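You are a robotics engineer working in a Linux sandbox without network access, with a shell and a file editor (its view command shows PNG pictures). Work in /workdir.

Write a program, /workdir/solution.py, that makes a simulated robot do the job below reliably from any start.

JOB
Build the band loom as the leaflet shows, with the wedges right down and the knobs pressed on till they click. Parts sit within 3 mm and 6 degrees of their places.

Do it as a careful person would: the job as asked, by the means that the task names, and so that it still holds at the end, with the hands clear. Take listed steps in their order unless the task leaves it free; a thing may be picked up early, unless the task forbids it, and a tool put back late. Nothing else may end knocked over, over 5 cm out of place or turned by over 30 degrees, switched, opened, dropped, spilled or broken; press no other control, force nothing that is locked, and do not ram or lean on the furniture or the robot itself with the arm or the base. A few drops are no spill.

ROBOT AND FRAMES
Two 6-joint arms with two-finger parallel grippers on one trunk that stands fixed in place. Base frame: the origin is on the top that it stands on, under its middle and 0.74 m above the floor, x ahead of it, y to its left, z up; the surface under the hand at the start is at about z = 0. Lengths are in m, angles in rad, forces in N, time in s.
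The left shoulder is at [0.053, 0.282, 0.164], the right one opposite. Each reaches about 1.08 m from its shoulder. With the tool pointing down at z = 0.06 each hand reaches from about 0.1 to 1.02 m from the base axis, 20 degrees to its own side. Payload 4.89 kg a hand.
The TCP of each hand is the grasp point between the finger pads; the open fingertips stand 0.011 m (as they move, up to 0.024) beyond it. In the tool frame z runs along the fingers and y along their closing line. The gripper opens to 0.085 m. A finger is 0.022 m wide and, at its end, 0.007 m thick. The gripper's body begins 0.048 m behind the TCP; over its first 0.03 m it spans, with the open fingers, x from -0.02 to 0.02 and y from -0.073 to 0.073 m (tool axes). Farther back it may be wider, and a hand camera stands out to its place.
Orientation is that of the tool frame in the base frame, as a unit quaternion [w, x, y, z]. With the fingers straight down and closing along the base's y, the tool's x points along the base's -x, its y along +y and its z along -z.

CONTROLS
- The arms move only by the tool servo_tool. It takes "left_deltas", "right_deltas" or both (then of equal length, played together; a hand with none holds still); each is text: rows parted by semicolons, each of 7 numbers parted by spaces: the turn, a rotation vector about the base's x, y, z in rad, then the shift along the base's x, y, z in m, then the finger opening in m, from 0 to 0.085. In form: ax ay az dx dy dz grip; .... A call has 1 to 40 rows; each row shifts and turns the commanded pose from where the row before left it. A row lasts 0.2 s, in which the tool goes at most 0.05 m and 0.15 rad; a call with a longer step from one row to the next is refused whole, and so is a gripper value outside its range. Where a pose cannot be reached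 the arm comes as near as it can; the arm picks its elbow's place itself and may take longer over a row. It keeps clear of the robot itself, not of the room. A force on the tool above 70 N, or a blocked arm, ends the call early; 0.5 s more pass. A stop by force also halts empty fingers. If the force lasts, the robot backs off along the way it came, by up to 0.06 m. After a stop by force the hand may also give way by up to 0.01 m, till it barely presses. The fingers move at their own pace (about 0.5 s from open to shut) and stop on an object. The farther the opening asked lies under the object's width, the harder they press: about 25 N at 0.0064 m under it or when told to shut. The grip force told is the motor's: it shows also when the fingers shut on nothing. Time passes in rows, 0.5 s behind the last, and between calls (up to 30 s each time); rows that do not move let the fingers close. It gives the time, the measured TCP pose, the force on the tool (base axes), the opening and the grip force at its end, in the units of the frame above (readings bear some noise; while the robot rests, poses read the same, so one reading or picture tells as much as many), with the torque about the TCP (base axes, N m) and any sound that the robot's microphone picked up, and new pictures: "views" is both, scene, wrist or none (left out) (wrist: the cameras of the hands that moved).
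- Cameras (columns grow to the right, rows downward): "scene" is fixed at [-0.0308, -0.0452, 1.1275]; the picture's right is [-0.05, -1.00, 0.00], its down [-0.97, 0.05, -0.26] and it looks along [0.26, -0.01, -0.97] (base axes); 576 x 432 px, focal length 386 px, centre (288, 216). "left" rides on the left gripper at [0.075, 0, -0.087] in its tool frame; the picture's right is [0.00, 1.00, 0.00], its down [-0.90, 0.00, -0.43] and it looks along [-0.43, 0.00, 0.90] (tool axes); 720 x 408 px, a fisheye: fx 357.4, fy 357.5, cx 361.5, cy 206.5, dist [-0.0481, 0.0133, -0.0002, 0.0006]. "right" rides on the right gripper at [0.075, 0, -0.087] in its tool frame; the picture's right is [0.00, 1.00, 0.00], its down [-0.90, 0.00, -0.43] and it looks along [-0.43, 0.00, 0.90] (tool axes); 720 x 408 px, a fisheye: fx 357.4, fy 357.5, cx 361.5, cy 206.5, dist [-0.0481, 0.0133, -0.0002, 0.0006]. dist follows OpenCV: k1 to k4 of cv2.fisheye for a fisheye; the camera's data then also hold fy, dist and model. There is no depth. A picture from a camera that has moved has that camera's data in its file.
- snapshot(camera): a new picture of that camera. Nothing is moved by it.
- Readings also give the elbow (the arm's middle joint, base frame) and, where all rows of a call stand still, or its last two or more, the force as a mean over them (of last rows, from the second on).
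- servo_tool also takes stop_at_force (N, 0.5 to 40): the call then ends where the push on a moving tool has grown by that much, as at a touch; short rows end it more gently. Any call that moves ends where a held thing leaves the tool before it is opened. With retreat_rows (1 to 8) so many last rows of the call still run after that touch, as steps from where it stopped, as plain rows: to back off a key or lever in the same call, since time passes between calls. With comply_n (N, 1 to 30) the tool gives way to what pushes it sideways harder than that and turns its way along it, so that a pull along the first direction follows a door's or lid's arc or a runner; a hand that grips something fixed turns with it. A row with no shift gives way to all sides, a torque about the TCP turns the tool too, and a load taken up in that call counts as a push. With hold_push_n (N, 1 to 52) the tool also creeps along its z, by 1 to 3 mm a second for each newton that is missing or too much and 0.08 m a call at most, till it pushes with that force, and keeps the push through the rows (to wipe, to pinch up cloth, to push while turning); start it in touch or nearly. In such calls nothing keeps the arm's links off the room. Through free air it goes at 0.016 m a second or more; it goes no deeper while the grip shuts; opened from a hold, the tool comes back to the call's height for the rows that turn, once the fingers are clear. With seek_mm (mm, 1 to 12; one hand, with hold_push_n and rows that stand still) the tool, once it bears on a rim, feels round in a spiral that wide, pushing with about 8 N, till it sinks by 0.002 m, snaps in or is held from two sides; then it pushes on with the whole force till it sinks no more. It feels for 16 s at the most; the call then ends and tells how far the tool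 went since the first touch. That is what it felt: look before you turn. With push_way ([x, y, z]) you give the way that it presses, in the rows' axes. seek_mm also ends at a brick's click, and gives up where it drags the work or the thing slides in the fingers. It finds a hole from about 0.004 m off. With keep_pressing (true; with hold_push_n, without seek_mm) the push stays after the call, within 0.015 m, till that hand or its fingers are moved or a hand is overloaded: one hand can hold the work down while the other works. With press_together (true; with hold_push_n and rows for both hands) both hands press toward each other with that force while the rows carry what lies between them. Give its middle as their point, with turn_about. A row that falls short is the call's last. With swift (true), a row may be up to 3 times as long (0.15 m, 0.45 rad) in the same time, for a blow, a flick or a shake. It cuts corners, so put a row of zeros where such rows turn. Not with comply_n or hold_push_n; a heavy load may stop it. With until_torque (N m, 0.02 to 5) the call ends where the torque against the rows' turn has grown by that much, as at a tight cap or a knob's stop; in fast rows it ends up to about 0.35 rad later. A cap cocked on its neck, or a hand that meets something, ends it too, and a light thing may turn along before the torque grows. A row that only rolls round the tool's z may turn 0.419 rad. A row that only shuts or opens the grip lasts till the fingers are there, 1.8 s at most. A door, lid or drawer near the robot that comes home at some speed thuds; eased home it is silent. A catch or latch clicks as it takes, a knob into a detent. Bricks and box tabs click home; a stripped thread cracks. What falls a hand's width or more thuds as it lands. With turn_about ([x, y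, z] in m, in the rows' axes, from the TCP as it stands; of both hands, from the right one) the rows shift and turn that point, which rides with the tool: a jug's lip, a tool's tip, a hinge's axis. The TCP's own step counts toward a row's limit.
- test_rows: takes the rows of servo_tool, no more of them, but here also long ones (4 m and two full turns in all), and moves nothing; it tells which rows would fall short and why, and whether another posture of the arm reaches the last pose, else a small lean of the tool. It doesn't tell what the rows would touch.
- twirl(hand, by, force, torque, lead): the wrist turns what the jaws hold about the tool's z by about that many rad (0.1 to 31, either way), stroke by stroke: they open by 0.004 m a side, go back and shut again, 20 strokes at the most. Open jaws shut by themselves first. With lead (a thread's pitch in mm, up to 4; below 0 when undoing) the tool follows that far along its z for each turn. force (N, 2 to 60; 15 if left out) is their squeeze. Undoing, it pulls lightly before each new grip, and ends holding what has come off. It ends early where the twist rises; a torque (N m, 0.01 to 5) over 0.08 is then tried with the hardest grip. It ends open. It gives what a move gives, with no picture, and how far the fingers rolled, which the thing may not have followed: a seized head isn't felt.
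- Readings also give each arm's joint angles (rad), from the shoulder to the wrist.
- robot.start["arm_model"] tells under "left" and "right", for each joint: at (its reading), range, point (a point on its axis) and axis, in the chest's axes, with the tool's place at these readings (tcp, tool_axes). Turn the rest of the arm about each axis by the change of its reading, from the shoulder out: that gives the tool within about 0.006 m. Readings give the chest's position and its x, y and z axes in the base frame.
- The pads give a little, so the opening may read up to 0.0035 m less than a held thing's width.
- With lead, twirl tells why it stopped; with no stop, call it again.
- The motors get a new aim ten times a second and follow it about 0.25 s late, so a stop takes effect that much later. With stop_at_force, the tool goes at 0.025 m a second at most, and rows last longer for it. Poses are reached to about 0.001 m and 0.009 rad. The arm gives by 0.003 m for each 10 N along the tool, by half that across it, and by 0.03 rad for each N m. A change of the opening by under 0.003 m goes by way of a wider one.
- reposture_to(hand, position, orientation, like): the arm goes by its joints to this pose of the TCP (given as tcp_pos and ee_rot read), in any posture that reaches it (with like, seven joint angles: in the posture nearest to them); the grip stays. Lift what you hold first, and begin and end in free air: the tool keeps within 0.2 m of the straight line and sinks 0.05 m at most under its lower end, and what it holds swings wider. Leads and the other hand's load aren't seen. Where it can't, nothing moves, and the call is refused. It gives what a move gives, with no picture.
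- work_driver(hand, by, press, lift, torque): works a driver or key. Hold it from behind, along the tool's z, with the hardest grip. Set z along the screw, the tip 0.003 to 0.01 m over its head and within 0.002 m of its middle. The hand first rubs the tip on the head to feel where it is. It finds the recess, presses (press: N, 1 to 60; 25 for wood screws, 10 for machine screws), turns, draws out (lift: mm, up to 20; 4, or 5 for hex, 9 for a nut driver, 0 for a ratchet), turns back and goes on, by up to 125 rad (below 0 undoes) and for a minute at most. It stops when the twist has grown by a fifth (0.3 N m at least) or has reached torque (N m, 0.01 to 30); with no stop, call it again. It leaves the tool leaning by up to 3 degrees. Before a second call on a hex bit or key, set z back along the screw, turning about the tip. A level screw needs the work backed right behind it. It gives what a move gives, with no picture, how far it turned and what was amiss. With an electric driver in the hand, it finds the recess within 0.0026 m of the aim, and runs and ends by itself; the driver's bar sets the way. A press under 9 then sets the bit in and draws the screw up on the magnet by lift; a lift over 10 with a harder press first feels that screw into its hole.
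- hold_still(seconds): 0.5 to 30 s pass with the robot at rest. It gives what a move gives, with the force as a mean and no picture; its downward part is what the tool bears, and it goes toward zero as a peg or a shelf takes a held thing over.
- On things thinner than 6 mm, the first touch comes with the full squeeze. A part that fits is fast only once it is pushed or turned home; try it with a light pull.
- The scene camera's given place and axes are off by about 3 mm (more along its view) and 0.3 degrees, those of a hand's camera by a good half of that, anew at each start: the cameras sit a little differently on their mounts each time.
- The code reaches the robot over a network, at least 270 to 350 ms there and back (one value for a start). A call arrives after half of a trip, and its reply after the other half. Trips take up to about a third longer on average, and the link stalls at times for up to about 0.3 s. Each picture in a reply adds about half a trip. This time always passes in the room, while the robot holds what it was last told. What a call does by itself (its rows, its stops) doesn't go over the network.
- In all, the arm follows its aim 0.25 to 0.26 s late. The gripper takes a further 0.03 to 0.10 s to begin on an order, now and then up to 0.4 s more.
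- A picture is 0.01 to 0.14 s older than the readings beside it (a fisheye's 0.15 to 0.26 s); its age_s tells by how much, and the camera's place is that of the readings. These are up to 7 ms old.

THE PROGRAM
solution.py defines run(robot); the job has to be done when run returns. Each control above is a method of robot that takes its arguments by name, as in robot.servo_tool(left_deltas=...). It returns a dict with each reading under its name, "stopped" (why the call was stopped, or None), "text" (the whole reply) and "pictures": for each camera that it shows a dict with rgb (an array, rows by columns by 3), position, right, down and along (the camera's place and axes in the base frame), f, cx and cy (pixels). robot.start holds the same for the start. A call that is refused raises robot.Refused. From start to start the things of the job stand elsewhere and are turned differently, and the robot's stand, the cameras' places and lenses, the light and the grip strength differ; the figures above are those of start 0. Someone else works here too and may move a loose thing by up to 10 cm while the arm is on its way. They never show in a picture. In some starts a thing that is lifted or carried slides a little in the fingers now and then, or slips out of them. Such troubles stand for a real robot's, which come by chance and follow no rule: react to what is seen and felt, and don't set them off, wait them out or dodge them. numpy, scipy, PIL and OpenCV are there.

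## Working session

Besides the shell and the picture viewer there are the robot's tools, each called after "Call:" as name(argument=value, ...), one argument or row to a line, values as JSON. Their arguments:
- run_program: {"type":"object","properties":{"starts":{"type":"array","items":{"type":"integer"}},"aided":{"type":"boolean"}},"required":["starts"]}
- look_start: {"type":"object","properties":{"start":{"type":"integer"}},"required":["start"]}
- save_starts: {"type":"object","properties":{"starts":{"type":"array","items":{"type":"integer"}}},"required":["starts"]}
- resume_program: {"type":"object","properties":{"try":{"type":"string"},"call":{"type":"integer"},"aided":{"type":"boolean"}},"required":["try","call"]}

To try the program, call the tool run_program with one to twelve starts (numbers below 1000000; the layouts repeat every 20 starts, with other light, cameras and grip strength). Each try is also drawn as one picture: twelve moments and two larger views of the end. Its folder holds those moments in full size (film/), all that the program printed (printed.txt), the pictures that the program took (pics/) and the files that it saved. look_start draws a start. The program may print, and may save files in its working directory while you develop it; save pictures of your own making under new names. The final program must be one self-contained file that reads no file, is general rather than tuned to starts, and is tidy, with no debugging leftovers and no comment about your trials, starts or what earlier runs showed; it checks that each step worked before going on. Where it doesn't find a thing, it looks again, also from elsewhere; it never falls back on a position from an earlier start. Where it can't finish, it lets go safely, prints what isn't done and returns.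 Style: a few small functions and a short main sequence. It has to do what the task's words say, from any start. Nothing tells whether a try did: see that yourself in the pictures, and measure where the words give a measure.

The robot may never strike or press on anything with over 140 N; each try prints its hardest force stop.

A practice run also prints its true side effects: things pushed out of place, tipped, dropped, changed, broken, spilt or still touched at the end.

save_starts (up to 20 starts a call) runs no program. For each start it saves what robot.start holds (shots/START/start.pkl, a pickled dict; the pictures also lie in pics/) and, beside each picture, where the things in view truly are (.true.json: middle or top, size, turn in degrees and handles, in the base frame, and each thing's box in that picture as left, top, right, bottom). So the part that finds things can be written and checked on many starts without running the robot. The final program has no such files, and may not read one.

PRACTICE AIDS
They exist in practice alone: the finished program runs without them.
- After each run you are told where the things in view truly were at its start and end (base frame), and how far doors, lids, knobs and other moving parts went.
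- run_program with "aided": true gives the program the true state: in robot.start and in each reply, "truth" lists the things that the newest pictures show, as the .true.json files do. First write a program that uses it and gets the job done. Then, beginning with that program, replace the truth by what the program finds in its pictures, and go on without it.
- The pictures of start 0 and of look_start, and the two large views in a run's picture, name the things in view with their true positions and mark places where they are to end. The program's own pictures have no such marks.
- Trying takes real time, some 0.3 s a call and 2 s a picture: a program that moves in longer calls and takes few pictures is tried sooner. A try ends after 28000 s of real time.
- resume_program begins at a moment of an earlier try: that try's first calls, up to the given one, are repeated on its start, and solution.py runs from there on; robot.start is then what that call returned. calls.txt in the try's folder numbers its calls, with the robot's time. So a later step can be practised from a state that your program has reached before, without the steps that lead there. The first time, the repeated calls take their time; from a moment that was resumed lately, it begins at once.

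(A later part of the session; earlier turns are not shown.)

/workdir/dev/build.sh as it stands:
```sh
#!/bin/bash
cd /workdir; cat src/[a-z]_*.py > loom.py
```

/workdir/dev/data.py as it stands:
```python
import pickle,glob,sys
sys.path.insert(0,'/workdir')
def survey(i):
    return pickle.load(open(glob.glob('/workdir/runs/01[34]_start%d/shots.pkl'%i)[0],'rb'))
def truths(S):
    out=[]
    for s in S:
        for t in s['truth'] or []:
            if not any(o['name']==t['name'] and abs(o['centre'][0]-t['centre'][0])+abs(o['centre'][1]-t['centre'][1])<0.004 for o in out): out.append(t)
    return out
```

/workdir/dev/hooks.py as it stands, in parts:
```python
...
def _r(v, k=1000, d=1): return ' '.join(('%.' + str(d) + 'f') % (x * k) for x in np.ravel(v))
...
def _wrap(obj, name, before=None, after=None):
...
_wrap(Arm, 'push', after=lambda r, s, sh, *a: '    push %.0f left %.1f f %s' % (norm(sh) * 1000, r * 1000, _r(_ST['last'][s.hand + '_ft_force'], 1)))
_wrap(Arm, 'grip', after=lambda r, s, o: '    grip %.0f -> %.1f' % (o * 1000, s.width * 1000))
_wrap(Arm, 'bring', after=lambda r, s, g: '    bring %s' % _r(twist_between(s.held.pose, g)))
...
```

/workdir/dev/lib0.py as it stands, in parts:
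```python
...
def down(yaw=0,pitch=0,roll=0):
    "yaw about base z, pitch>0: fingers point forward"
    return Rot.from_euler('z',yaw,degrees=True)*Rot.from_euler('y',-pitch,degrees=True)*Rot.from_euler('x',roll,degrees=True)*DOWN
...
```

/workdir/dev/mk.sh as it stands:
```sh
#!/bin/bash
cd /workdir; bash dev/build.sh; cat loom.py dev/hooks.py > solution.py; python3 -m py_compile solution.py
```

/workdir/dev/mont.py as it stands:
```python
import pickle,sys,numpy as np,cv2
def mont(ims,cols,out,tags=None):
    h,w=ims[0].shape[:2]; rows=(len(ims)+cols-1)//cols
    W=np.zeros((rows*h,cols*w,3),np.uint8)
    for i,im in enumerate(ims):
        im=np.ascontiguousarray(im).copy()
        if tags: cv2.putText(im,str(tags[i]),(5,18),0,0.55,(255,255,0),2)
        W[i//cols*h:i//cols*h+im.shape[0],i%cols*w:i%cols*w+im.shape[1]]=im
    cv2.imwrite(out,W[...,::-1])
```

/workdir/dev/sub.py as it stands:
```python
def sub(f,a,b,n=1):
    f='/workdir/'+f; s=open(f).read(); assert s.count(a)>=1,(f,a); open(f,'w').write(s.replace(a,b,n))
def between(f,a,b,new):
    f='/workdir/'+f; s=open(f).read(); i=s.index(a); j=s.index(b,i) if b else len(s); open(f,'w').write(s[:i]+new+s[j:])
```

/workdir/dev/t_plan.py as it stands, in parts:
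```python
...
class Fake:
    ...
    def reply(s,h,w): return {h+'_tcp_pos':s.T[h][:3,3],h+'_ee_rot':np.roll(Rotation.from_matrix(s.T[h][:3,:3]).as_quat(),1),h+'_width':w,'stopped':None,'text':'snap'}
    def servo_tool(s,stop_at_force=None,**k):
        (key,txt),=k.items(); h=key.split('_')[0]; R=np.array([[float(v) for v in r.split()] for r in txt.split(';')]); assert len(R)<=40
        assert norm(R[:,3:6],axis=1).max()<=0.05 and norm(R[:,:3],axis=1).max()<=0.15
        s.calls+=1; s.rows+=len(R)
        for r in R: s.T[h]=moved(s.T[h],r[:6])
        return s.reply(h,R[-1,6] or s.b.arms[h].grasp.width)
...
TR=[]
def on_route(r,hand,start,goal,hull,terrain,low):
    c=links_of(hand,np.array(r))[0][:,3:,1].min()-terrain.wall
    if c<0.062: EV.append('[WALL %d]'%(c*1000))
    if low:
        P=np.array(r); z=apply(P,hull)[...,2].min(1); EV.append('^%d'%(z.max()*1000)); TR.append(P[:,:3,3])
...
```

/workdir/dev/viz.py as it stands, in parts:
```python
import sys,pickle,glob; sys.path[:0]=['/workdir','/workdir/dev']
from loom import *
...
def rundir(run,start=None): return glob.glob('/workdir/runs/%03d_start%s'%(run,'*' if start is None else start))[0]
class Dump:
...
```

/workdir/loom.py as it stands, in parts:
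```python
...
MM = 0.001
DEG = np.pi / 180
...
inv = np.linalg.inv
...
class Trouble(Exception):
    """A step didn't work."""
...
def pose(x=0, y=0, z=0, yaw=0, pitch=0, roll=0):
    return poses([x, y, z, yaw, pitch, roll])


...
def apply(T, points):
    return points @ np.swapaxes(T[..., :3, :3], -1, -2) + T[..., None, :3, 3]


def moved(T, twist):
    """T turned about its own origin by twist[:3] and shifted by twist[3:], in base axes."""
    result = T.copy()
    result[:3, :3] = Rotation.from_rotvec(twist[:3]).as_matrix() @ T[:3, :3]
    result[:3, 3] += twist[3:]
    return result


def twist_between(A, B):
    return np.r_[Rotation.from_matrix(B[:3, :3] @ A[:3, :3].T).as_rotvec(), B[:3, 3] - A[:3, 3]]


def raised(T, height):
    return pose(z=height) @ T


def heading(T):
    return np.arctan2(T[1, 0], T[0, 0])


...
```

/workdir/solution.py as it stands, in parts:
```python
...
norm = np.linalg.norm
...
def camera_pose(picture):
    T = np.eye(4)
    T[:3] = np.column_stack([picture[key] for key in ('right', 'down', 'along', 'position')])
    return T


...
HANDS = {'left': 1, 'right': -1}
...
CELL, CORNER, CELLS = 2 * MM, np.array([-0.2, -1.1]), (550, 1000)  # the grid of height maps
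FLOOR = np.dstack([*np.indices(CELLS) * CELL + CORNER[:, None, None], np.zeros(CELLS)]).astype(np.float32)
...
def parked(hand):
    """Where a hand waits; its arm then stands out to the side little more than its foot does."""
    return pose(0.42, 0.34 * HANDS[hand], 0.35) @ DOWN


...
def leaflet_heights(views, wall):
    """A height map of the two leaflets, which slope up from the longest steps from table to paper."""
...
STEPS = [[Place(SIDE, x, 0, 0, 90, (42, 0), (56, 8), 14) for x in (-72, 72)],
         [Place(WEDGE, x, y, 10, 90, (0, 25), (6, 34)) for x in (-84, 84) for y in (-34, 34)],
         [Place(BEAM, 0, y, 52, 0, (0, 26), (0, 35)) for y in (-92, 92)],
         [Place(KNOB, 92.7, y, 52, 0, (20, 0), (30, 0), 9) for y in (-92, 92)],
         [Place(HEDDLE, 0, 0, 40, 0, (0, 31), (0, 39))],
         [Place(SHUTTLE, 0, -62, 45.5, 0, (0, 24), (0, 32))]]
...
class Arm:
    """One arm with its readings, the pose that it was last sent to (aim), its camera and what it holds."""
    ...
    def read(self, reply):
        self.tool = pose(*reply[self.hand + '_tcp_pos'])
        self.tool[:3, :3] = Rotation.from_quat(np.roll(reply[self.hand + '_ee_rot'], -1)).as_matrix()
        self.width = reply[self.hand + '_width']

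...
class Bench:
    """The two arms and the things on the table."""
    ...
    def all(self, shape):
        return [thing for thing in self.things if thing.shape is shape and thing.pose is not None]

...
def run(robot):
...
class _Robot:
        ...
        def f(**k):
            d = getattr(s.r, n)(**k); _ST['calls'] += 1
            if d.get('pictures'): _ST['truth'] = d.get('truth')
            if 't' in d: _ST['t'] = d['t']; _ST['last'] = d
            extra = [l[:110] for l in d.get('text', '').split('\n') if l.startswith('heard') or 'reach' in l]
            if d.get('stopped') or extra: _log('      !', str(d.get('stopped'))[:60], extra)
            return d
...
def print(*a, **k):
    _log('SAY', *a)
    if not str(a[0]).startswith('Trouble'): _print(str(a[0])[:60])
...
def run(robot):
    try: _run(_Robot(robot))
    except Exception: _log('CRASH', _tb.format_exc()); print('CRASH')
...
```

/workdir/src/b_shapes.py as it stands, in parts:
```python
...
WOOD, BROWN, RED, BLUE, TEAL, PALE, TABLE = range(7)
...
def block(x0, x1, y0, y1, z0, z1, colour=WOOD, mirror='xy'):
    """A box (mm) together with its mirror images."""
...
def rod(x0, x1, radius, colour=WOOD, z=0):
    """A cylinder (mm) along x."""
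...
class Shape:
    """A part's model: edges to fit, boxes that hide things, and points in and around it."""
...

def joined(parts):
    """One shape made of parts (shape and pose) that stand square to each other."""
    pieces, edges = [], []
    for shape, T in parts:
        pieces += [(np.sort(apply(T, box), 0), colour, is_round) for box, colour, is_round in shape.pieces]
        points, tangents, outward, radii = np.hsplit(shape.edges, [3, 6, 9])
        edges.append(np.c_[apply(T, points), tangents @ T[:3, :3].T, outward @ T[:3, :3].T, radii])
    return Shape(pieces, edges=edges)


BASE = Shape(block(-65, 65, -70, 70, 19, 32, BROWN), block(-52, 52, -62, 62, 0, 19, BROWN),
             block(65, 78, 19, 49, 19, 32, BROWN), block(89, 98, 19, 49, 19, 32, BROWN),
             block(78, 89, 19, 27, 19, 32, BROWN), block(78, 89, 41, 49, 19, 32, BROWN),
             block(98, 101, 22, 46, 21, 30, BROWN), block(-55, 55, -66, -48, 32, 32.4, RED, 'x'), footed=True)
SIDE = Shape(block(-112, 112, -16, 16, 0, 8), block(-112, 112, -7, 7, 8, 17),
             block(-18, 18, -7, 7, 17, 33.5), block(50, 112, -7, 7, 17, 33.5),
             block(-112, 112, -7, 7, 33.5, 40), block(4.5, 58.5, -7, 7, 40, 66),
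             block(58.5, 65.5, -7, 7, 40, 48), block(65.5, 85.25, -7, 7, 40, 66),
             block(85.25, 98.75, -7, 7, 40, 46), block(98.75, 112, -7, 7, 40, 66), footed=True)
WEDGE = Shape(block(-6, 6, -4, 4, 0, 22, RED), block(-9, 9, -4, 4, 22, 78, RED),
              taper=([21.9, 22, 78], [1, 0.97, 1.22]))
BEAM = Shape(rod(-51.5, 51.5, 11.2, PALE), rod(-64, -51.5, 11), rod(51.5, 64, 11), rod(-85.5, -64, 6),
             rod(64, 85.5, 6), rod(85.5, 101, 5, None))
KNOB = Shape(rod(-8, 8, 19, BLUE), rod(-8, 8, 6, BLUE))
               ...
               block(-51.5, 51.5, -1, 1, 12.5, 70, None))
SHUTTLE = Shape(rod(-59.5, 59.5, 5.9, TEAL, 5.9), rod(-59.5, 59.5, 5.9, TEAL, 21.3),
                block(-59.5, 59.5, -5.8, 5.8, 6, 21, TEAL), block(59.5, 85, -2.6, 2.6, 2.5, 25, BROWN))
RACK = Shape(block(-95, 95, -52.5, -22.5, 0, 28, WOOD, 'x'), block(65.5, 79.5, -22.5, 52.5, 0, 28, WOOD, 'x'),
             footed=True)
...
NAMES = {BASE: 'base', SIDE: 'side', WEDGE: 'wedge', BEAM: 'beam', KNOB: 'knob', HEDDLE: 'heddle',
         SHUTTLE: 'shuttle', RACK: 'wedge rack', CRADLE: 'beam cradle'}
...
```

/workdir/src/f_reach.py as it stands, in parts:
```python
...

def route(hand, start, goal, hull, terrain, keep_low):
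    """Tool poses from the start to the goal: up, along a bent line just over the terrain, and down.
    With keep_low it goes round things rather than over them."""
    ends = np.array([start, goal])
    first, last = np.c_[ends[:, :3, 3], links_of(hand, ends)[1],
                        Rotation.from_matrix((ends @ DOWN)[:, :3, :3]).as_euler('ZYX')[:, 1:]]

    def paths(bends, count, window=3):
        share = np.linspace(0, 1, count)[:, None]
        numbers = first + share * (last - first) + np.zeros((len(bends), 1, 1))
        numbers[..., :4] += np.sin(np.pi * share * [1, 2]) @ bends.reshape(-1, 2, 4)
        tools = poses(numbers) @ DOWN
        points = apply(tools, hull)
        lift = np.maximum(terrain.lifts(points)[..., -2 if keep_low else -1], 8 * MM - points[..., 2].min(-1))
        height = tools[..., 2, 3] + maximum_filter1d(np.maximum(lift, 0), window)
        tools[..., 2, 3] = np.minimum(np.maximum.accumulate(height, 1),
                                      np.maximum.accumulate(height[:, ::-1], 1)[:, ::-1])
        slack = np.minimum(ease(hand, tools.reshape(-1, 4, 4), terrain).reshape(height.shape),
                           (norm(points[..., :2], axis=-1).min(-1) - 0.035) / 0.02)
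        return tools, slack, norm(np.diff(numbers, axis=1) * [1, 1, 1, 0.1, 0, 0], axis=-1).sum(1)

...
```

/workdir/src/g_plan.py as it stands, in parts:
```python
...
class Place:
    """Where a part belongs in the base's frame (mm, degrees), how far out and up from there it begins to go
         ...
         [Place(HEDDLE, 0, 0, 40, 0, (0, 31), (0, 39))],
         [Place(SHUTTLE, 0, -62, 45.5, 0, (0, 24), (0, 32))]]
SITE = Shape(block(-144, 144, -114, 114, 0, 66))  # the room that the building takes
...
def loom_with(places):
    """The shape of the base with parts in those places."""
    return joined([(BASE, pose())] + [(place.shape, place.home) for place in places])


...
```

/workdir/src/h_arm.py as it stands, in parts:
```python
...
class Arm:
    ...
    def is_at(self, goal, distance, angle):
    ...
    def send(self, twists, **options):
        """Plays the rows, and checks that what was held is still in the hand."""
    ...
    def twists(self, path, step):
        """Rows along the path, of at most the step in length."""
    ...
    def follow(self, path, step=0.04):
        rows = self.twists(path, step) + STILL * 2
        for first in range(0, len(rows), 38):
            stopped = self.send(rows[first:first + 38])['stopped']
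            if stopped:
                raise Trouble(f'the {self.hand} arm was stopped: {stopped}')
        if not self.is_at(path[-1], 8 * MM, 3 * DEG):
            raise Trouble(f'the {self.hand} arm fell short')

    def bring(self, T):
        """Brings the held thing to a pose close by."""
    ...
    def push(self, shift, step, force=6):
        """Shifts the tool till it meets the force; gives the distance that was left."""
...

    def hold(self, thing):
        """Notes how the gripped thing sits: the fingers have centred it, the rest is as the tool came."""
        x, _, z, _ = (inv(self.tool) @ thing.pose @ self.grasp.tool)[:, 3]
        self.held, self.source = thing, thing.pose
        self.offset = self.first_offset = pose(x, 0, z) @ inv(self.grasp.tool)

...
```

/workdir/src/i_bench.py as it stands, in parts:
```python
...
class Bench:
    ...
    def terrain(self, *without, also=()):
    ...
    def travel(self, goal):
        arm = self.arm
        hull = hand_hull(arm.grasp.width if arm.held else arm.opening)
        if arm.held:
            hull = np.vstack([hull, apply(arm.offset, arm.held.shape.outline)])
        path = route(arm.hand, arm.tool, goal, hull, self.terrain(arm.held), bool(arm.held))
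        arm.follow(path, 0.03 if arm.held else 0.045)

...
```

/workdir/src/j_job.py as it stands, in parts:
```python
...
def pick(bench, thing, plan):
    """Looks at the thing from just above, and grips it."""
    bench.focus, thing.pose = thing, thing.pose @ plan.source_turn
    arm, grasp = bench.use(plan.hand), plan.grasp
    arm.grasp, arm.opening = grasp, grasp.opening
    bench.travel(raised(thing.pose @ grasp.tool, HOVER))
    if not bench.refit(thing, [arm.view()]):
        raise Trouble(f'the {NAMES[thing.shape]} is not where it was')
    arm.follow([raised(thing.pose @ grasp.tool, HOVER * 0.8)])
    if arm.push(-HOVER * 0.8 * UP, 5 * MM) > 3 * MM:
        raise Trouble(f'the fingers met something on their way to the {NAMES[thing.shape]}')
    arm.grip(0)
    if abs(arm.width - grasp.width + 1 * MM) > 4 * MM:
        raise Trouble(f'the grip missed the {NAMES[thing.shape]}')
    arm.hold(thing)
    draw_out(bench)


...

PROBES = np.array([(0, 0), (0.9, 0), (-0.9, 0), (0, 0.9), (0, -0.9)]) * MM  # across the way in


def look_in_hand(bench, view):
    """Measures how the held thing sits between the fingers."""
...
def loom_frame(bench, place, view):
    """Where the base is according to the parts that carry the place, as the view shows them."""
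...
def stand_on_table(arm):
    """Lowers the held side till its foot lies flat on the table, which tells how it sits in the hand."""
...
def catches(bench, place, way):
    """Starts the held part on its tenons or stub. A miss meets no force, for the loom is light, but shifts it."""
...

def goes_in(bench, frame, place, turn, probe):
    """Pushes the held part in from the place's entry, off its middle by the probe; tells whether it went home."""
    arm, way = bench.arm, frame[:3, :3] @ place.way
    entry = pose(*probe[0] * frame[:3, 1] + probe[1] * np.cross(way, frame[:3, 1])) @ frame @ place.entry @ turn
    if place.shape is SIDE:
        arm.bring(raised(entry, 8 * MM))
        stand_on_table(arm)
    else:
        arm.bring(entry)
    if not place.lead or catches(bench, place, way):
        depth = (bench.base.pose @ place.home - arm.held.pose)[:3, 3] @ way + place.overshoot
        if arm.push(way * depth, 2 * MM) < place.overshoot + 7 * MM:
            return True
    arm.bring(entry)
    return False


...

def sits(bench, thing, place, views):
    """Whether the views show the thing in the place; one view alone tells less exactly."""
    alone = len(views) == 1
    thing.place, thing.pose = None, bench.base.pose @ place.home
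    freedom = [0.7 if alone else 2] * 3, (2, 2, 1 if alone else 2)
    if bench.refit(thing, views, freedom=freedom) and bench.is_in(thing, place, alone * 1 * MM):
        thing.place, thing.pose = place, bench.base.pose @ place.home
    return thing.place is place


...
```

```bash
cd /workdir; cat > /tmp/e1.py <<'E'
import sys; sys.path.insert(0,'/workdir/dev')
from sub import *
sub('src/b_shapes.py','''BEAM = Shape(rod(-51.5, 51.5, 11.2, PALE), rod(-64, -51.5, 11), rod(51.5, 64, 11), rod(-85.5, -64, 6),''',
'''BEAM = Shape(rod(-50.5, 50.5, 11.6, PALE), rod(-64, -50.5, 11.3), rod(50.5, 64, 11.3), rod(-85.5, -64, 6),''')
between('src/b_shapes.py','SHUTTLE = Shape(','RACK = Shape(','''SHUTTLE = Shape(rod(-59.5, 59.5, 6.5, TEAL, 6.5), rod(-59.5, 59.5, 6.5, TEAL, 20.1),
                block(-59.5, 59.5, -6.4, 6.4, 6.5, 20.1, TEAL), block(59.5, 85, -3, 3, 0.8, 25.8, BROWN))
''')
between('src/b_shapes.py','def joined(','BASE = Shape(','''def joined(firm, shaky=()):
    """One shape made of parts (shape and pose) that stand square to each other. Only the firm ones give edges."""
    pieces = [(np.sort(apply(T, box), 0), *rest) for shape, T in [*firm, *shaky] for box, *rest in shape.pieces]
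    edges = []
    for shape, T in firm:
        points, tangents, outward, radii = np.hsplit(shape.edges, [3, 6, 9])
        edges.append(np.c_[apply(T, points), tangents @ T[:3, :3].T, outward @ T[:3, :3].T, radii])
    return Shape(pieces, edges=edges)


''')
sub('src/g_plan.py','''    return joined([(BASE, pose())] + [(place.shape, place.home) for place in places])''',
'''    parts = [(BASE, pose())] + [(place.shape, place.home) for place in places]
    firm = BASE, SIDE, WEDGE
    return joined([part for part in parts if part[0] in firm], [part for part in parts if part[0] not in firm])''')
sub('src/g_plan.py','Place(SHUTTLE, 0, -62, 45.5, 0, (0, 24), (0, 32))','Place(SHUTTLE, 0, -62, 47.6, 0, (0, 24), (0, 32))')
sub('src/h_arm.py','''        if not self.is_at(path[-1], 8 * MM, 3 * DEG):
            raise Trouble(f'the {self.hand} arm fell short')
''','''        if not self.is_at(path[-1], 8 * MM, 3 * DEG):
            raise Trouble(f'the {self.hand} arm fell short')
        self.aim = moved(self.aim, 0.4 * twist_between(self.aim, self.tool))
''')
sub('src/h_arm.py','''    def hold(self, thing):''','''    def wiggle(self, shift):
        """Presses the held thing lightly down and, shifted lengthwise, swings its one end and then the other."""
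        frame = pose(*self.held.pose[:3, 3], heading(self.held.pose))
        swing = np.interp(np.arange(18), [-1, 3.5, 12.5, 17], [0, 1, -1, 0]) * 1.4 * DEG
        path = [frame @ pose(shift + end, yaw=turn) @ pose(-end) @ inv(frame) @ self.aim
                for end in (-72 * MM, 72 * MM) for turn in swing]
        self.send(self.twists(path + [self.aim], 0.01), hold_push_n=3, push_way=[0, 0, -1])
        self.aim = self.tool

    def hold(self, thing):''')
between('src/j_job.py','def goes_in(','def sits(','''def goes_home(arm, home, way, overshoot, shifts):
    """Pushes the held part along the way, wiggling it by the shifts while it stops short; tells whether it got home."""
    def arrives():
        return arm.push(way * ((home - arm.held.pose)[:3, 3] @ way + overshoot), 2 * MM) < overshoot + 6 * MM

    return arrives() or any(arm.wiggle(shift) or arrives() for shift in shifts)


def goes_in(bench, frame, place, turn, probe):
    """Sets the held part in from the place's entry, off its middle by the probe; tells whether it went home."""
    arm, way = bench.arm, frame[:3, :3] @ place.way
    entry = pose(*probe[0] * frame[:3, 1] + probe[1] * np.cross(way, frame[:3, 1])) @ frame @ place.entry @ turn
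    if place.shape is SIDE:
        arm.bring(raised(entry, 8 * MM))
        stand_on_table(arm)
    else:
        arm.bring(entry)
    if not place.lead or catches(bench, place, way):
        if goes_home(arm, bench.base.pose @ place.home, way, place.overshoot, () if place.lead else WIGGLES):
            return True
    arm.bring(entry)
    return False


def insert(bench, place, turn):
    """Sets the held part in; if it doesn't go at once, looks anew and feels round."""
    arm = bench.arm
    for tries, probe in enumerate(PROBES if place.lead else PROBES[:3]):
        view = arm.view()
        if tries or place.shape is KNOB:
            look_in_hand(bench, view)
        if goes_in(bench, loom_frame(bench, place, view), place, turn, probe):
            return
    raise Trouble(f'the {NAMES[place.shape]} does not go in')


''')
sub('src/j_job.py','''PROBES = np.array([(0, 0), (0.9, 0), (-0.9, 0), (0, 0.9), (0, -0.9)]) * MM  # across the way in
''','''PROBES = np.array([(0, 0), (0, 0), (1, 0), (-1, 0), (0, 1), (0, -1), (2, 0), (-2, 0), (0, 2), (0, -2)]) * MM
WIGGLES = np.array([0, 2.2, -2.2]) * MM
''')
sub('src/j_job.py','''5 * MM) > 3 * MM:
        raise Trouble(f'the fingers met something on their way to the {NAMES''','''5 * MM) > 4.5 * MM:
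        raise Trouble(f'the fingers met something on their way to the {NAMES''')
sub('src/j_job.py','''5 * MM) > 3 * MM:
        raise Trouble('the fingers met something on their way to the knob''','''5 * MM) > 4.5 * MM:
        raise Trouble('the fingers met something on their way to the knob''')
E
python3 /tmp/e1.py; cat dev/sub.py; grep -n "hand side\|hand knob\|hand beam\|hand heddle" runs/023_start6[0-4]/log.txt | cut -c1-130 | head -40
```

```text
def sub(f,a,b,n=1):
    f='/workdir/'+f; s=open(f).read(); assert s.count(a)>=1,(f,a); open(f,'w').write(s.replace(a,b,n))
def between(f,a,b,new):
    f='/workdir/'+f; s=open(f).read(); i=s.index(a); j=s.index(b,i) if b else len(s); open(f,'w').write(s[:i]+new+s[j:])
runs/023_start60/log.txt:155:[155]     fit#51 hand beam v44 q0.27 n94 d 0.9 0.5 1.4 / 0.1 -1.9 0.4 err 1 2 1
runs/023_start60/log.txt:206:[187]     fit#73 hand beam v52 q0.24 n93 d 0.1 0.6 1.2 / 0.2 -1.6 0.6 err 1 2 -1
runs/023_start60/log.txt:250:[215]     fit#92 hand knob v59 q0.38 n91 d -0.9 -0.6 1.0 / -0.1 -0.7 -0.2 err 1 -1 2
runs/023_start60/log.txt:290:[256]     fit#103 hand knob v66 q0.54 n97 d 0.7 0.6 1.2 / 0.3 -0.3 -0.0 err 0 -0 0
runs/023_start60/log.txt:349:[297]     fit#127 hand heddle v76 q0.47 n40 d -2.0 -0.7 0.6 / -0.0 1.8 0.4 err 1 0 0
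runs/023_start61/log.txt:160:[167]     fit#50 hand knob v47 q0.49 n91 d 0.1 0.2 -0.9 / 0.1 0.2 0.1 err -0 0 0
runs/023_start61/log.txt:192:[199]     fit#60 hand knob v53 q0.58 n95 d 0.2 -0.0 0.4 / -0.0 -0.3 0.1 err 1 0 -0
runs/023_start62/log.txt:167:[177]     fit#51 hand knob v48 q0.43 n88 d -0.0 -0.4 -0.9 / -0.1 0.2 -0.1 err 0 -1 0
runs/023_start62/log.txt:191:[199]     fit#60 hand knob v53 q0.57 n99 d -1.0 0.7 0.2 / 0.3 0.4 -0.1 err -1 -1 -0
runs/023_start63/log.txt:189:[210]     fit#60 hand knob v60 q0.61 n98 d 0.0 0.7 1.4 / 0.3 -0.2 -0.1 err -1 0 0
runs/023_start63/log.txt:210:[232]     fit#70 hand knob v67 q0.32 n95 d 0.4 -0.3 0.7 / -0.1 -0.1 0.1 err 0 -1 -0
runs/023_start63/log.txt:242:[264]     fit#80 hand knob v73 q0.62 n91 d 0.5 0.3 0.6 / 0.1 -0.6 0.0 err 0 -1 -0
runs/023_start64/log.txt:151:[158]     fit#47 hand knob v44 q0.56 n105 d -0.1 0.4 1.5 / 0.2 -0.0 -0.0 err 1 -1 1
runs/023_start64/log.txt:175:[180]     fit#56 hand knob v49 q0.67 n84 d 0.5 -0.3 0.9 / -0.1 -0.1 -0.1 err 0 0 0
```

```bash
cd /workdir; cat > /tmp/e1.py <<'E'
import sys; sys.path.insert(0,'/workdir/dev')
from sub import *
sub('src/j_job.py','''        if tries or place.shape is KNOB:
            look_in_hand(bench, view)''','''        arm.offset, arm.held.pose = arm.first_offset, arm.tool @ arm.first_offset
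        if tries % 2 or place.shape is KNOB:
            look_in_hand(bench, view)''')
sub('src/f_reach.py','''def route(hand, start, goal, hull, terrain, keep_low):
    """Tool poses from the start to the goal: up, along a bent line just over the terrain, and down.
    With keep_low it goes round things rather than over them."""
''','''def route(hand, start, goal, hull, terrain, load):
    """Tool poses from the start to the goal: up, along a bent line just over the terrain, and down.
    With a load (its shape) it goes round things rather than over them, and with a side closely so."""
    keep_low, margin = load is not None, -2 if load is SIDE else -1
''')
sub('src/f_reach.py','[..., -2 if keep_low else -1]','[..., margin]')
sub('src/i_bench.py','self.terrain(arm.held), bool(arm.held))','self.terrain(arm.held), arm.held and arm.held.shape)')
sub('dev/hooks.py',"_wrap(Arm, 'grip',","_wrap(Arm, 'wiggle', after=lambda r, s, sh: '    wiggle %.1f -> z %.1f f %s' % (sh * 1000, s.held.pose[2, 3] * 1000, _r(_ST['last'][s.hand + '_ft_force'], 1)))\n_wrap(Arm, 'grip',")
E
python3 /tmp/e1.py; bash dev/mk.sh; ls dev; sed -n 1,30p dev/t_lay.py | cut -c1-200
```

```text
__pycache__
build.sh
cal0.pkl
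data.py
geo.py
hooks.py
lib0.py
lib1.py
mk.sh
mont.py
shots.py
sub.py
t_clear.py
t_col.py
t_dims.py
t_find.py
t_hand.py
t_lay.py
t_leaf.py
t_overlay.py
t_plan.py
t_reach.py
t_wall.py
viz.py
from viz import *
from layouts import things
def all_truth(i):
    out=truths(survey(i))
    for t in things(i):
        if not any(o['name']==t['name'] and abs(o['centre'][0]-t['centre'][0])+abs(o['centre'][1]-t['centre'][1])<0.004 for o in out): out.append(t)
    return out
S=330
def px(p): return (int((0.65-p[1])*S),int((0.60-p[0])*S))
def canvas():
    im=np.full((int(0.66*S),int(1.55*S),3),255,np.uint8)
    for y in(0.42,-0.42): cv2.circle(im,px((0.06,y)),int(0.075*S),(0,0,0),1)
    cv2.circle(im,px((0,0)),int(0.05*S),(0,0,0),1)
    return im
def rect(im,t,col):
    c=t['centre']; s=t['size']; y=t['yaw']*DEG
    if t['name']=='loom beam': s=[s[0],s[2]]
    P=apply(pose(c[0],c[1],0,y),np.array([[a*s[0]/2,b*s[1]/2,0] for a,b in((1,1),(1,-1),(-1,-1),(-1,1))]))
    cv2.polylines(im,[np.array([px(p) for p in P])],True,col,1)
if __name__=='__main__':
  ims=[];names=set()
  for i in range(20):
    im=canvas()
    for t in all_truth(i):
        names.add(t['name']); r=truth_pose(t)
        rect(im,t,(0,0,255) if r is None else (200,0,0) if r[0] is BASE else (0,130,0))
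        if r and r[0] is BASE:
            cv2.line(im,*[px(p) for p in apply(r[1],np.array([[-0.05,-0.06,0],[0.05,-0.06,0]]))],(255,0,0),3)
            cv2.circle(im,px(apply(r[1],np.array([[0.09,0,0]]))[0]),3,(0,0,255),-1)
    cv2.putText(im,str(i),(2,14),0,0.5,(0,0,0)); cv2.rectangle(im,(0,0),(im.shape[1]-1,im.shape[0]-1),(0,0,0)); ims.append(im)
```

```bash
cd /workdir; cat > dev/mkresume.py <<'E'
"""usage: mkresume.py RUN START FITINDEX [extra.py]  -> solution.py that resumes with the bench as known at that fit"""
import sys,re,subprocess; sys.path.insert(0,'/workdir/dev')
subprocess.run(['bash','/workdir/dev/mk.sh'])
from viz import *
run_,start,k=map(int,sys.argv[1:4]); d=rundir(run_,start); D=Dump(d); f=D.F[k]
things=list(f['others'])
P=sum(STEPS,[])
if f['shape']=='loom':
    things+=[('base',f['result'][0])]+[(NAMES[P[i].shape],f['result'][0]@P[i].home) for i in f['places']]
else: things.append((f['shape'],f['result'][0]))
wall=float(re.findall(r'wall (\S+)',open(d+'/log.txt').read())[-1])
mounts={v['hand']:inv(v['tool'])@camera_pose(v['pic']) for v in D.V}
first=[D.view(i) for i in range(1,10)]
fixed=leaflet_heights(first,wall)
import zlib
S=dict(things=[(n,T.tolist()) for n,T in things],places=f['places'],wall=wall,mounts={h:m.tolist() for h,m in mounts.items()},corr={h:m.tolist() for h,m in D.corr.items()},
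       fixed=zlib.compress((fixed/0.27*255).astype(np.uint8)[::2,::2].tobytes()))
code='''
_S=%r
def _resume(bench):
    import zlib
    SH={n:s for s,n in NAMES.items()}; P=sum(STEPS,[])
    for n,T in _S['things']:
        t=next(t for t in bench.things if t.shape is SH[n] and t.pose is None); t.pose=np.array(T); t.seen=True
    for i in _S['places']:
        t=min([t for t in bench.all(P[i].shape) if not t.place],key=lambda t:norm((t.pose-bench.base.pose@P[i].home)[:3,3])); t.place=P[i]; t.clicked=True
    bench.wall=_S['wall']; x,y,_=np.moveaxis(FLOOR,-1,0)
    bench.fixed=np.kron(np.frombuffer(zlib.decompress(_S['fixed']),np.uint8).reshape(CELLS[0]//2,-1),np.ones((2,2))).astype(np.float32)*np.float32(0.27/255)
    bench.fixed[(np.hypot(x, y) < 0.05) | (np.hypot(x - 0.06, np.abs(y) - 0.42) < 0.08) | (y < bench.wall)] = 0.1
    for h,a in bench.arms.items(): a.correction=np.array(_S['corr'][h]); a.mount=np.array(_S['mounts'][h]); a.opening=min(0.085,round(a.width,3))
    bench.arm=max(bench.arms.values(),key=lambda a:norm((a.tool-parked(a.hand))[:3,3]))
    bench.explored=True; bench.has_room=bool(_S['places']); bench.site=bench.base.pose
_ai=Arm.__init__
def _a(s,robot,hand):
    robot.start['pictures']={h:dict(right=[1,0,0],down=[0,1,0],along=[0,0,1],position=[0,0,0]) for h in HANDS}; _ai(s,robot,hand)
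Arm.__init__=_a
_b2=Bench.__init__
def _b3(s,r): _b2(s,r); _resume(s)
Bench.__init__=_b3
_ts=take_stock
def take_stock(bench):
    if _ST.get('again'): _ts(bench)
    _ST['again']=True
MAX_TROUBLES=3
'''%S
open('/workdir/solution.py','a').write(code+(open(sys.argv[4]).read() if len(sys.argv)>4 else ''))
print('call',D.V[f['views'][0]]['call'])
E
OMP_NUM_THREADS=1 python3 dev/mkresume.py 23 62 74; sed -n '222,228p' runs/023_start62/calls.txt
```

```text
call 228
222 618.1 s servo_tool
223 619.3 s servo_tool
224 621.1 s servo_tool
225 621.5 s snapshot
226 626.8 s servo_tool
227 630.4 s servo_tool
228 630.6 s snapshot
```

Call:
resume_program(
  try="runs/023_start62",
  call=224,
  aided=true,
)

```text
start 62: the program ran to its end; ended at 781 s after 52 calls; force stops 0; side effects: none; picture: runs/024_start62/film.png
truly, at the start (base frame, m): loom base middle [0.241, -0.025, 0.016], turned -172.0 degrees; loom side middle [0.252, 0.135, 0.033], turned -87.0 degrees; loom side middle [0.225, -0.163, 0.033], turned -97.0 degrees; loom wedge middle [0.223, 0.242, 0.045], turned -105.0 degrees; loom wedge middle [0.271, 0.23, 0.045], turned -105.0 degrees; loom wedge middle [0.32, 0.217, 0.045], turned -105.0 degrees; loom wedge middle [0.368, 0.205, 0.045], turned -105.0 degrees; heddle middle [0.313, 0.291, 0.05], turned -15.0 degrees; loom beam middle [0.346, -0.245, 0.02], turned -90.0 degrees; loom beam middle [0.347, -0.3, 0.02], turned -90.0 degrees; stick shuttle middle [0.339, -0.45, 0.014], turned 19.0 degrees; beam knob middle [0.433, 0.076, 0.008], turned -81.0 degrees; beam knob middle [0.425, -0.127, 0.008], turned 177.0 degrees; loom leaflet middle [0.604, -0.045, 0.133], turned -86.0 degrees; beam holder middle [0.355, -0.297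, 0.013], turned -90.0 degrees; yarn peg middle [0.43, 0.43, 0.058], turned -90.0 degrees
truly, at the end (base frame, m): loom base middle [0.266, -0.042, 0.016], turned 175.0 degrees; loom side middle [0.344, -0.049, 0.033], turned -2.0 degrees; loom side middle [0.161, -0.033, 0.033], turned 175.0 degrees; loom wedge middle [0.223, -0.095, 0.036], turned 176.0 degrees; loom wedge middle [0.287, -0.071, 0.036], turned -19.0 degrees; loom wedge middle [0.295, 0.088, 0.045], turned -95.0 degrees; loom wedge middle [0.305, 0.047, 0.013], turned 55.0 degrees; heddle middle [0.249, -0.007, 0.053], turned -14.0 degrees; loom beam middle [0.237, -0.176, 0.012], turned -131.0 degrees; loom beam middle [0.265, 0.054, 0.069], turned -98.0 degrees; stick shuttle middle [0.339, -0.453, 0.014], turned 19.0 degrees; beam knob middle [0.128, 0.077, 0.008], turned 166.0 degrees; beam knob middle [0.425, -0.127, 0.008], turned 177.0 degrees; yarn peg middle [0.43, 0.43, 0.058], turned -90.0 degrees; yarn peg middle [0.37, 0.43, 0.058], turned -90.0 degrees; yarn peg middle [0.31, 0.43, 0.058], turned -90.0 degrees
Not done: shuttle not in place.
```

```bash
cd /workdir; cut -c1-150 runs/024_start62/log.txt | head -20; grep -n "PICK\|ASIDE\|SAY" runs/023_start62/log.txt | head -30 | cut -c1-120
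```

```text
[0] PICK shuttle right at 339 -450 0 lean 20 cost 6.2 t=0 cpu=1
[3]     fit#0 pick shuttle v0 q0.69 n84 d 1.0 -0.6 0.0 / 0.0 0.0 -0.2 err 1 -1 -1
[5]     push 40 left 0.1 f -0.1 -0.8 0.3
[6]     grip 0 -> 11.2
[8]   insert 0 -62 48
[9]     fit#1 loom_f loom v1 q0.25 n372 d -2.8 -1.2 0.0 / 0.0 0.0 -0.2 err -18 16 0
[9] SAY Trouble: the loom is not where it was.
[11]       ! stopped in row 11 (right hand): the force on the tool change []
[11]     push 31 left 3.2 f 0.3 1.0 0.2
[12]     grip 22 -> 22.0
[19]   search shuttle q0.61 n488 at 339 -452 0 err -0 -2 -1
[19] PICK shuttle right at 339 -452 0 lean 20 cost 6.2 t=666 cpu=9
[21]     fit#2 pick shuttle v5 q0.66 n84 d 0.1 0.2 0.0 / 0.0 0.0 0.1 err -0 -2 -1
[23]     push 40 left -0.9 f -0.1 0.3 0.0
[24]     grip 0 -> 10.7
[26]   insert 0 -62 48
[27]     fit#3 loom_f loom v6 q0.21 n373 d -3.0 -2.8 0.0 / 0.0 0.0 -0.3 err -18 17 0
[27] SAY Trouble: the loom is not where it was.
[30]       ! stopped in row 11 (right hand): the force on the tool change []
[30]     push 31 left 3.0 f -0.4 0.4 0.2
22:[38] PICK base left at 241 -26 0 lean 0 cost 0.1 t=130 cpu=85
28:[48] ASIDE knob
29:[48] PICK knob left at 433 75 8 lean 45 cost 5.2 t=187 cpu=88
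36:[58] PICK side left at 252 135 0 lean 0 cost 1.3 t=223 cpu=90
53:[73] PICK side right at 225 -164 0 lean 0 cost 4.1 t=256 cpu=93
80:[96] PICK wedge left at 368 204 6 lean 0 cost 2.2 t=309 cpu=99
93:[109] PICK wedge left at 320 217 6 lean 0 cost 2.2 t=343 cpu=104
106:[121] PICK wedge left at 272 228 6 lean 0 cost 3.2 t=373 cpu=107
119:[133] PICK wedge left at 223 241 6 lean 19 cost 3.9 t=402 cpu=109
132:[145] PICK beam right at 356 -246 20 lean 0 cost 2.4 t=429 cpu=112
147:[158] PICK beam right at 356 -301 20 lean 0 cost 3.2 t=459 cpu=115
162:[170] PICK knob right at 424 -128 8 lean 45 cost 6.2 t=487 cpu=118
186:[191] PICK knob left at 450 153 19 lean 0 cost 5.8 t=538 cpu=123
210:[213] PICK heddle left at 314 290 8 lean 0 cost 0.8 t=593 cpu=126
225:[225] PICK shuttle right at 339 -451 0 lean 20 cost 6.2 t=621 cpu=129
336:[293] SAY Trouble: the shuttle does not go in.
341:[305] PICK shuttle right at 340 -452 0 lean 20 cost 6.2 t=780 cpu=145
452:[371] SAY Trouble: the shuttle does not go in.
457:[381] PICK shuttle right at 340 -453 0 lean 0 cost 6.6 t=927 cpu=162
568:[448] SAY Trouble: the shuttle does not go in.
573:[459] PICK shuttle right at 343 -454 0 lean 20 cost 6.1 t=1091 cpu=177
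684:[526] SAY Trouble: the shuttle does not go in.
689:[537] PICK shuttle right at 344 -454 0 lean 0 cost 6.5 t=1240 cpu=191
800:[604] SAY Trouble: the shuttle does not go in.
805:[615] PICK shuttle right at 345 -456 0 lean 0 cost 6.4 t=1394 cpu=205
916:[682] SAY Trouble: the shuttle does not go in.
921:[693] PICK shuttle right at 345 -457 0 lean 20 cost 6.1 t=1545 cpu=221
1032:[760] SAY Trouble: the shuttle does not go in.
1037:[771] PICK shuttle right at 346 -458 0 lean 0 cost 6.3 t=1698 cpu=236
1148:[838] SAY Trouble: the shuttle does not go in.
```

View /workdir/runs/024_start62/film.png

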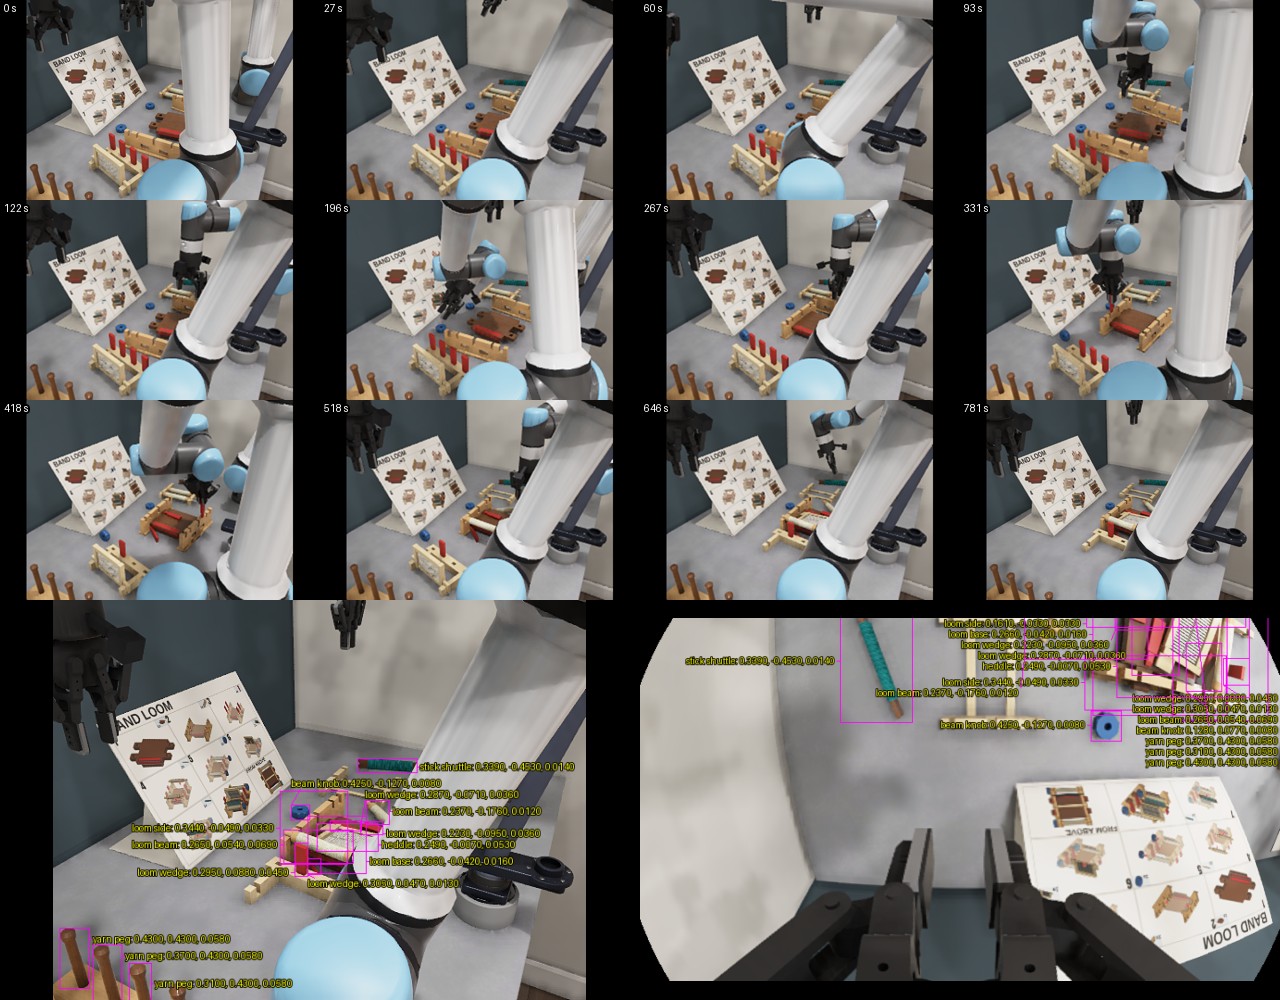

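```bash
cd /workdir; echo "MAX_TROUBLES = 4" >> dev/hooks.py; bash dev/mk.sh; sed -i 's/def on_route(r,hand,start,goal,hull,terrain,low):/def on_route(r,hand,start,goal,hull,terrain,low):/; s/def servo_tool(s,stop_at_force=None,\*\*k)/def servo_tool(s,stop_at_force=None,hold_push_n=None,push_way=None,**k)/' dev/t_plan.py; (OMP_NUM_THREADS=1 V=1 nohup python3 dev/t_plan.py 8 14 > /tmp/plan.txt 2>&1 &)
```

```text
(no output)
```

Call:
run_program(
  starts=[80,82,94,85],
  aided=true,
)

```text
start 80: the program ran to its end; ended at 698 s after 253 calls; force stops 0; side effects: none; picture: runs/025_start80/film.png
truly, at the start (base frame, m): loom base middle [0.29, -0.06, 0.016], turned -102.0 degrees; loom side middle [0.296, 0.104, 0.033], turned -99.0 degrees; loom side middle [0.335, -0.229, 0.033], turned -88.0 degrees; loom wedge middle [0.159, 0.182, 0.045], turned -83.0 degrees; loom wedge middle [0.208, 0.188, 0.045], turned -83.0 degrees; loom wedge middle [0.258, 0.194, 0.045], turned -83.0 degrees; loom wedge middle [0.308, 0.2, 0.045], turned -83.0 degrees; heddle middle [0.225, 0.26, 0.05], turned 7.0 degrees; loom beam middle [0.318, -0.287, 0.02], turned -89.0 degrees; loom beam middle [0.319, -0.342, 0.02], turned -89.0 degrees; stick shuttle middle [0.269, -0.504, 0.014], turned 4.0 degrees; beam knob middle [0.441, 0.007, 0.008], turned -9.0 degrees; beam knob middle [0.463, -0.137, 0.008], turned -81.0 degrees; yarn peg middle [0.43, 0.38, 0.058], turned -90.0 degrees; yarn peg middle [0.37, 0.38, 0.058], turned -90.0 degrees; loom leaflet middle [0.599, -0.07, 0.133], turned -90.0 degrees
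truly, at the end (base frame, m): loom base middle [0.278, -0.036, 0.016], turned -98.0 degrees; loom side middle [0.289, 0.035, 0.033], turned -98.0 degrees; loom side middle [0.267, -0.109, 0.033], turned -98.0 degrees; loom wedge middle [0.299, -0.125, 0.049], turned -98.0 degrees; loom wedge middle [0.232, -0.115, 0.049], turned -98.0 degrees; loom wedge middle [0.256, 0.052, 0.049], turned -99.0 degrees; loom wedge middle [0.323, 0.042, 0.049], turned -98.0 degrees; heddle middle [0.277, -0.038, 0.082], turned 81.0 degrees; loom beam middle [0.367, -0.059, 0.052], turned -9.0 degrees; loom beam middle [0.185, -0.031, 0.052], turned -8.0 degrees; stick shuttle middle [0.217, -0.029, 0.061], turned 81.0 degrees; beam knob middle [0.173, -0.115, 0.052], turned -8.0 degrees; beam knob middle [0.354, -0.143, 0.052], turned 171.0 degrees; yarn peg middle [0.43, 0.38, 0.058], turned -90.0 degrees; yarn peg middle [0.37, 0.38, 0.058], turned -90.0 degrees; yarn peg middle [0.31, 0.38, 0.058], turned -90.0 degrees
The loom is built.

start 82: the program ran to its end; ended at 980 s after 320 calls; force stops 0; side effects: none; picture: runs/025_start82/film.png
truly, at the start (base frame, m): loom base middle [0.241, -0.026, 0.016], turned -172.0 degrees; loom side middle [0.252, 0.135, 0.033], turned -87.0 degrees; loom side middle [0.225, -0.163, 0.033], turned -97.0 degrees; loom wedge middle [0.223, 0.242, 0.045], turned -105.0 degrees; loom wedge middle [0.271, 0.23, 0.045], turned -105.0 degrees; loom wedge middle [0.32, 0.217, 0.045], turned -105.0 degrees; loom wedge middle [0.368, 0.204, 0.045], turned -105.0 degrees; heddle middle [0.313, 0.291, 0.05], turned -15.0 degrees; loom beam middle [0.346, -0.245, 0.02], turned -90.0 degrees; loom beam middle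 [0.346, -0.3, 0.02], turned -90.0 degrees; stick shuttle middle [0.339, -0.45, 0.014], turned 19.0 degrees; beam knob middle [0.433, 0.076, 0.008], turned -81.0 degrees; beam knob middle [0.425, -0.127, 0.008], turned 177.0 degrees; yarn peg middle [0.43, 0.43, 0.058], turned -90.0 degrees; axle post middle [0.43, 0.49, 0.059], turned -90.0 degrees; yarn peg middle [0.37, 0.43, 0.058], turned -90.0 degrees
truly, at the end (base frame, m): loom base middle [0.311, -0.052, 0.016], turned -170.0 degrees; loom side middle [0.383, -0.04, 0.033], turned -170.0 degrees; loom side middle [0.239, -0.065, 0.033], turned -170.0 degrees; loom wedge middle [0.233, -0.1, 0.049], turned -171.0 degrees; loom wedge middle [0.4, -0.072, 0.049], turned -170.0 degrees; loom wedge middle [0.222, -0.033, 0.049], turned -170.0 degrees; loom wedge middle [0.388, -0.005, 0.049], turned -171.0 degrees; heddle middle [0.31, -0.053, 0.082], turned 10.0 degrees; loom beam middle [0.317, -0.145, 0.052], turned -80.0 degrees; loom beam middle [0.289, 0.037, 0.052], turned -80.0 degrees; stick shuttle middle [0.302, 0.008, 0.061], turned 10.0 degrees; beam knob middle [0.205, 0.022, 0.052], turned -80.0 degrees; beam knob middle [0.234, -0.16, 0.052], turned 100.0 degrees; yarn peg middle [0.43, 0.43, 0.058], turned -90.0 degrees; yarn peg middle [0.37, 0.43, 0.058], turned -90.0 degrees; yarn peg middle [0.31, 0.43, 0.058], turned -90.0 degrees
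The loom is built.

start 94: the program ran to its end; ended at 321 s after 54 calls; force stops 0; side effects: none; picture: runs/025_start94/film.png
truly, at the start (base frame, m): loom base middle [0.27, -0.357, 0.016], turned -166.0 degrees; loom side middle [0.27, -0.201, 0.033], turned -96.0 degrees; loom side middle [0.419, -0.584, 0.033], turned 8.0 degrees; loom wedge middle [0.152, -0.117, 0.045], turned -88.0 degrees; loom wedge middle [0.201, -0.115, 0.045], turned -88.0 degrees; loom wedge middle [0.251, -0.113, 0.045], turned -88.0 degrees; loom wedge middle [0.301, -0.112, 0.045], turned -88.0 degrees; heddle middle [0.224, -0.045, 0.05], turned 2.0 degrees; loom beam middle [0.206, -0.58, 0.02], turned -87.0 degrees; loom beam middle [0.21, -0.635, 0.02], turned -87.0 degrees; stick shuttle middle [0.259, -0.786, 0.014], turned 26.0 degrees; beam knob middle [0.43, -0.336, 0.008], turned -72.0 degrees; beam knob middle [0.444, -0.411, 0.008], turned 50.0 degrees; loom leaflet middle [0.6, -0.395, 0.133], turned -91.0 degrees; yarn peg middle [0.43, 0.08, 0.058], turned -90.0 degrees; yarn peg middle [0.37, 0.08, 0.058], turned -90.0 degrees
truly, at the end (base frame, m): loom base middle [0.27, -0.357, 0.016], turned -166.0 degrees; loom side middle [0.27, -0.201, 0.033], turned -96.0 degrees; loom side middle [0.419, -0.584, 0.033], turned 8.0 degrees; loom wedge middle [0.152, -0.117, 0.045], turned -88.0 degrees; loom wedge middle [0.201, -0.115, 0.045], turned -88.0 degrees; loom wedge middle [0.251, -0.113, 0.045], turned -88.0 degrees; loom wedge middle [0.301, -0.112, 0.045], turned -88.0 degrees; heddle middle [0.224, -0.045, 0.05], turned 2.0 degrees; loom beam middle [0.206, -0.58, 0.02], turned -87.0 degrees; loom beam middle [0.21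, -0.635, 0.02], turned -87.0 degrees; stick shuttle middle [0.259, -0.786, 0.014], turned 26.0 degrees; beam knob middle [0.43, -0.336, 0.008], turned -72.0 degrees; beam knob middle [0.444, -0.411, 0.008], turned 50.0 degrees; loom leaflet middle [0.6, -0.395, 0.133], turned -91.0 degrees; swift leaflet middle [0.609, 0.4, 0.133], turned -90.0 degrees; studded swift foot middle [0.32, 0.4, 0.017], turned -45.0 degrees
Not done: side not in place, side not in place, wedge not in

start 85: the program ran to its end; ended at 155 s after 45 calls; force stops 0; side effects: none; picture: runs/025_start85/film.png
truly, at the start (base frame, m): loom base middle [0.183, -0.042, 0.016], turned 7.0 degrees; loom side middle [0.246, 0.104, 0.033], turned 89.0 degrees; loom side middle [0.394, -0.17, 0.033], turned -86.0 degrees; loom wedge middle [0.23, 0.21, 0.045], turned -68.0 degrees; loom wedge middle [0.276, 0.229, 0.045], turned -68.0 degrees; loom wedge middle [0.323, 0.247, 0.045], turned -68.0 degrees; loom wedge middle [0.369, 0.265, 0.045], turned -68.0 degrees; heddle middle [0.274, 0.303, 0.05], turned 22.0 degrees; loom beam middle [0.288, -0.246, 0.02], turned -86.0 degrees; loom beam middle [0.291, -0.301, 0.02], turned -86.0 degrees; stick shuttle middle [0.477, -0.364, 0.014], turned 29.0 degrees; beam knob middle [0.428, 0.076, 0.008], turned -74.0 degrees; beam knob middle [0.464, -0.098, 0.008], turned -106.0 degrees; loom leaflet middle [0.613, 0.096, 0.133], turned -91.0 degrees; yarn peg middle [0.43, 0.43, 0.058], turned -90.0 degrees; beam holder middle [0.299, -0.297, 0.013], turned -86.0 degrees
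truly, at the end (base frame, m): loom base middle [0.183, -0.042, 0.016], turned 7.0 degrees; loom side middle [0.246, 0.104, 0.033], turned 89.0 degrees; loom side middle [0.394, -0.17, 0.033], turned -86.0 degrees; loom wedge middle [0.23, 0.21, 0.045], turned -68.0 degrees; loom wedge middle [0.276, 0.229, 0.045], turned -68.0 degrees; loom wedge middle [0.323, 0.247, 0.045], turned -68.0 degrees; loom wedge middle [0.369, 0.265, 0.045], turned -68.0 degrees; heddle middle [0.274, 0.303, 0.05], turned 22.0 degrees; loom beam middle [0.288, -0.246, 0.02], turned -86.0 degrees; loom beam middle [0.291, -0.301, 0.02], turned -86.0 degrees; stick shuttle middle [0.477, -0.364, 0.014], turned 29.0 degrees; beam knob middle [0.428, 0.076, 0.008], turned -74.0 degrees; beam knob middle [0.464, -0.098, 0.008], turned -106.0 degrees; yarn peg middle [0.43, 0.43, 0.058], turned -90.0 degrees; yarn peg middle [0.37, 0.43, 0.058], turned -90.0 degrees; yarn peg middle [0.31, 0.43, 0.058], turned -90.0 degrees
Not done: side not in place, side not in place, wedge not in
```

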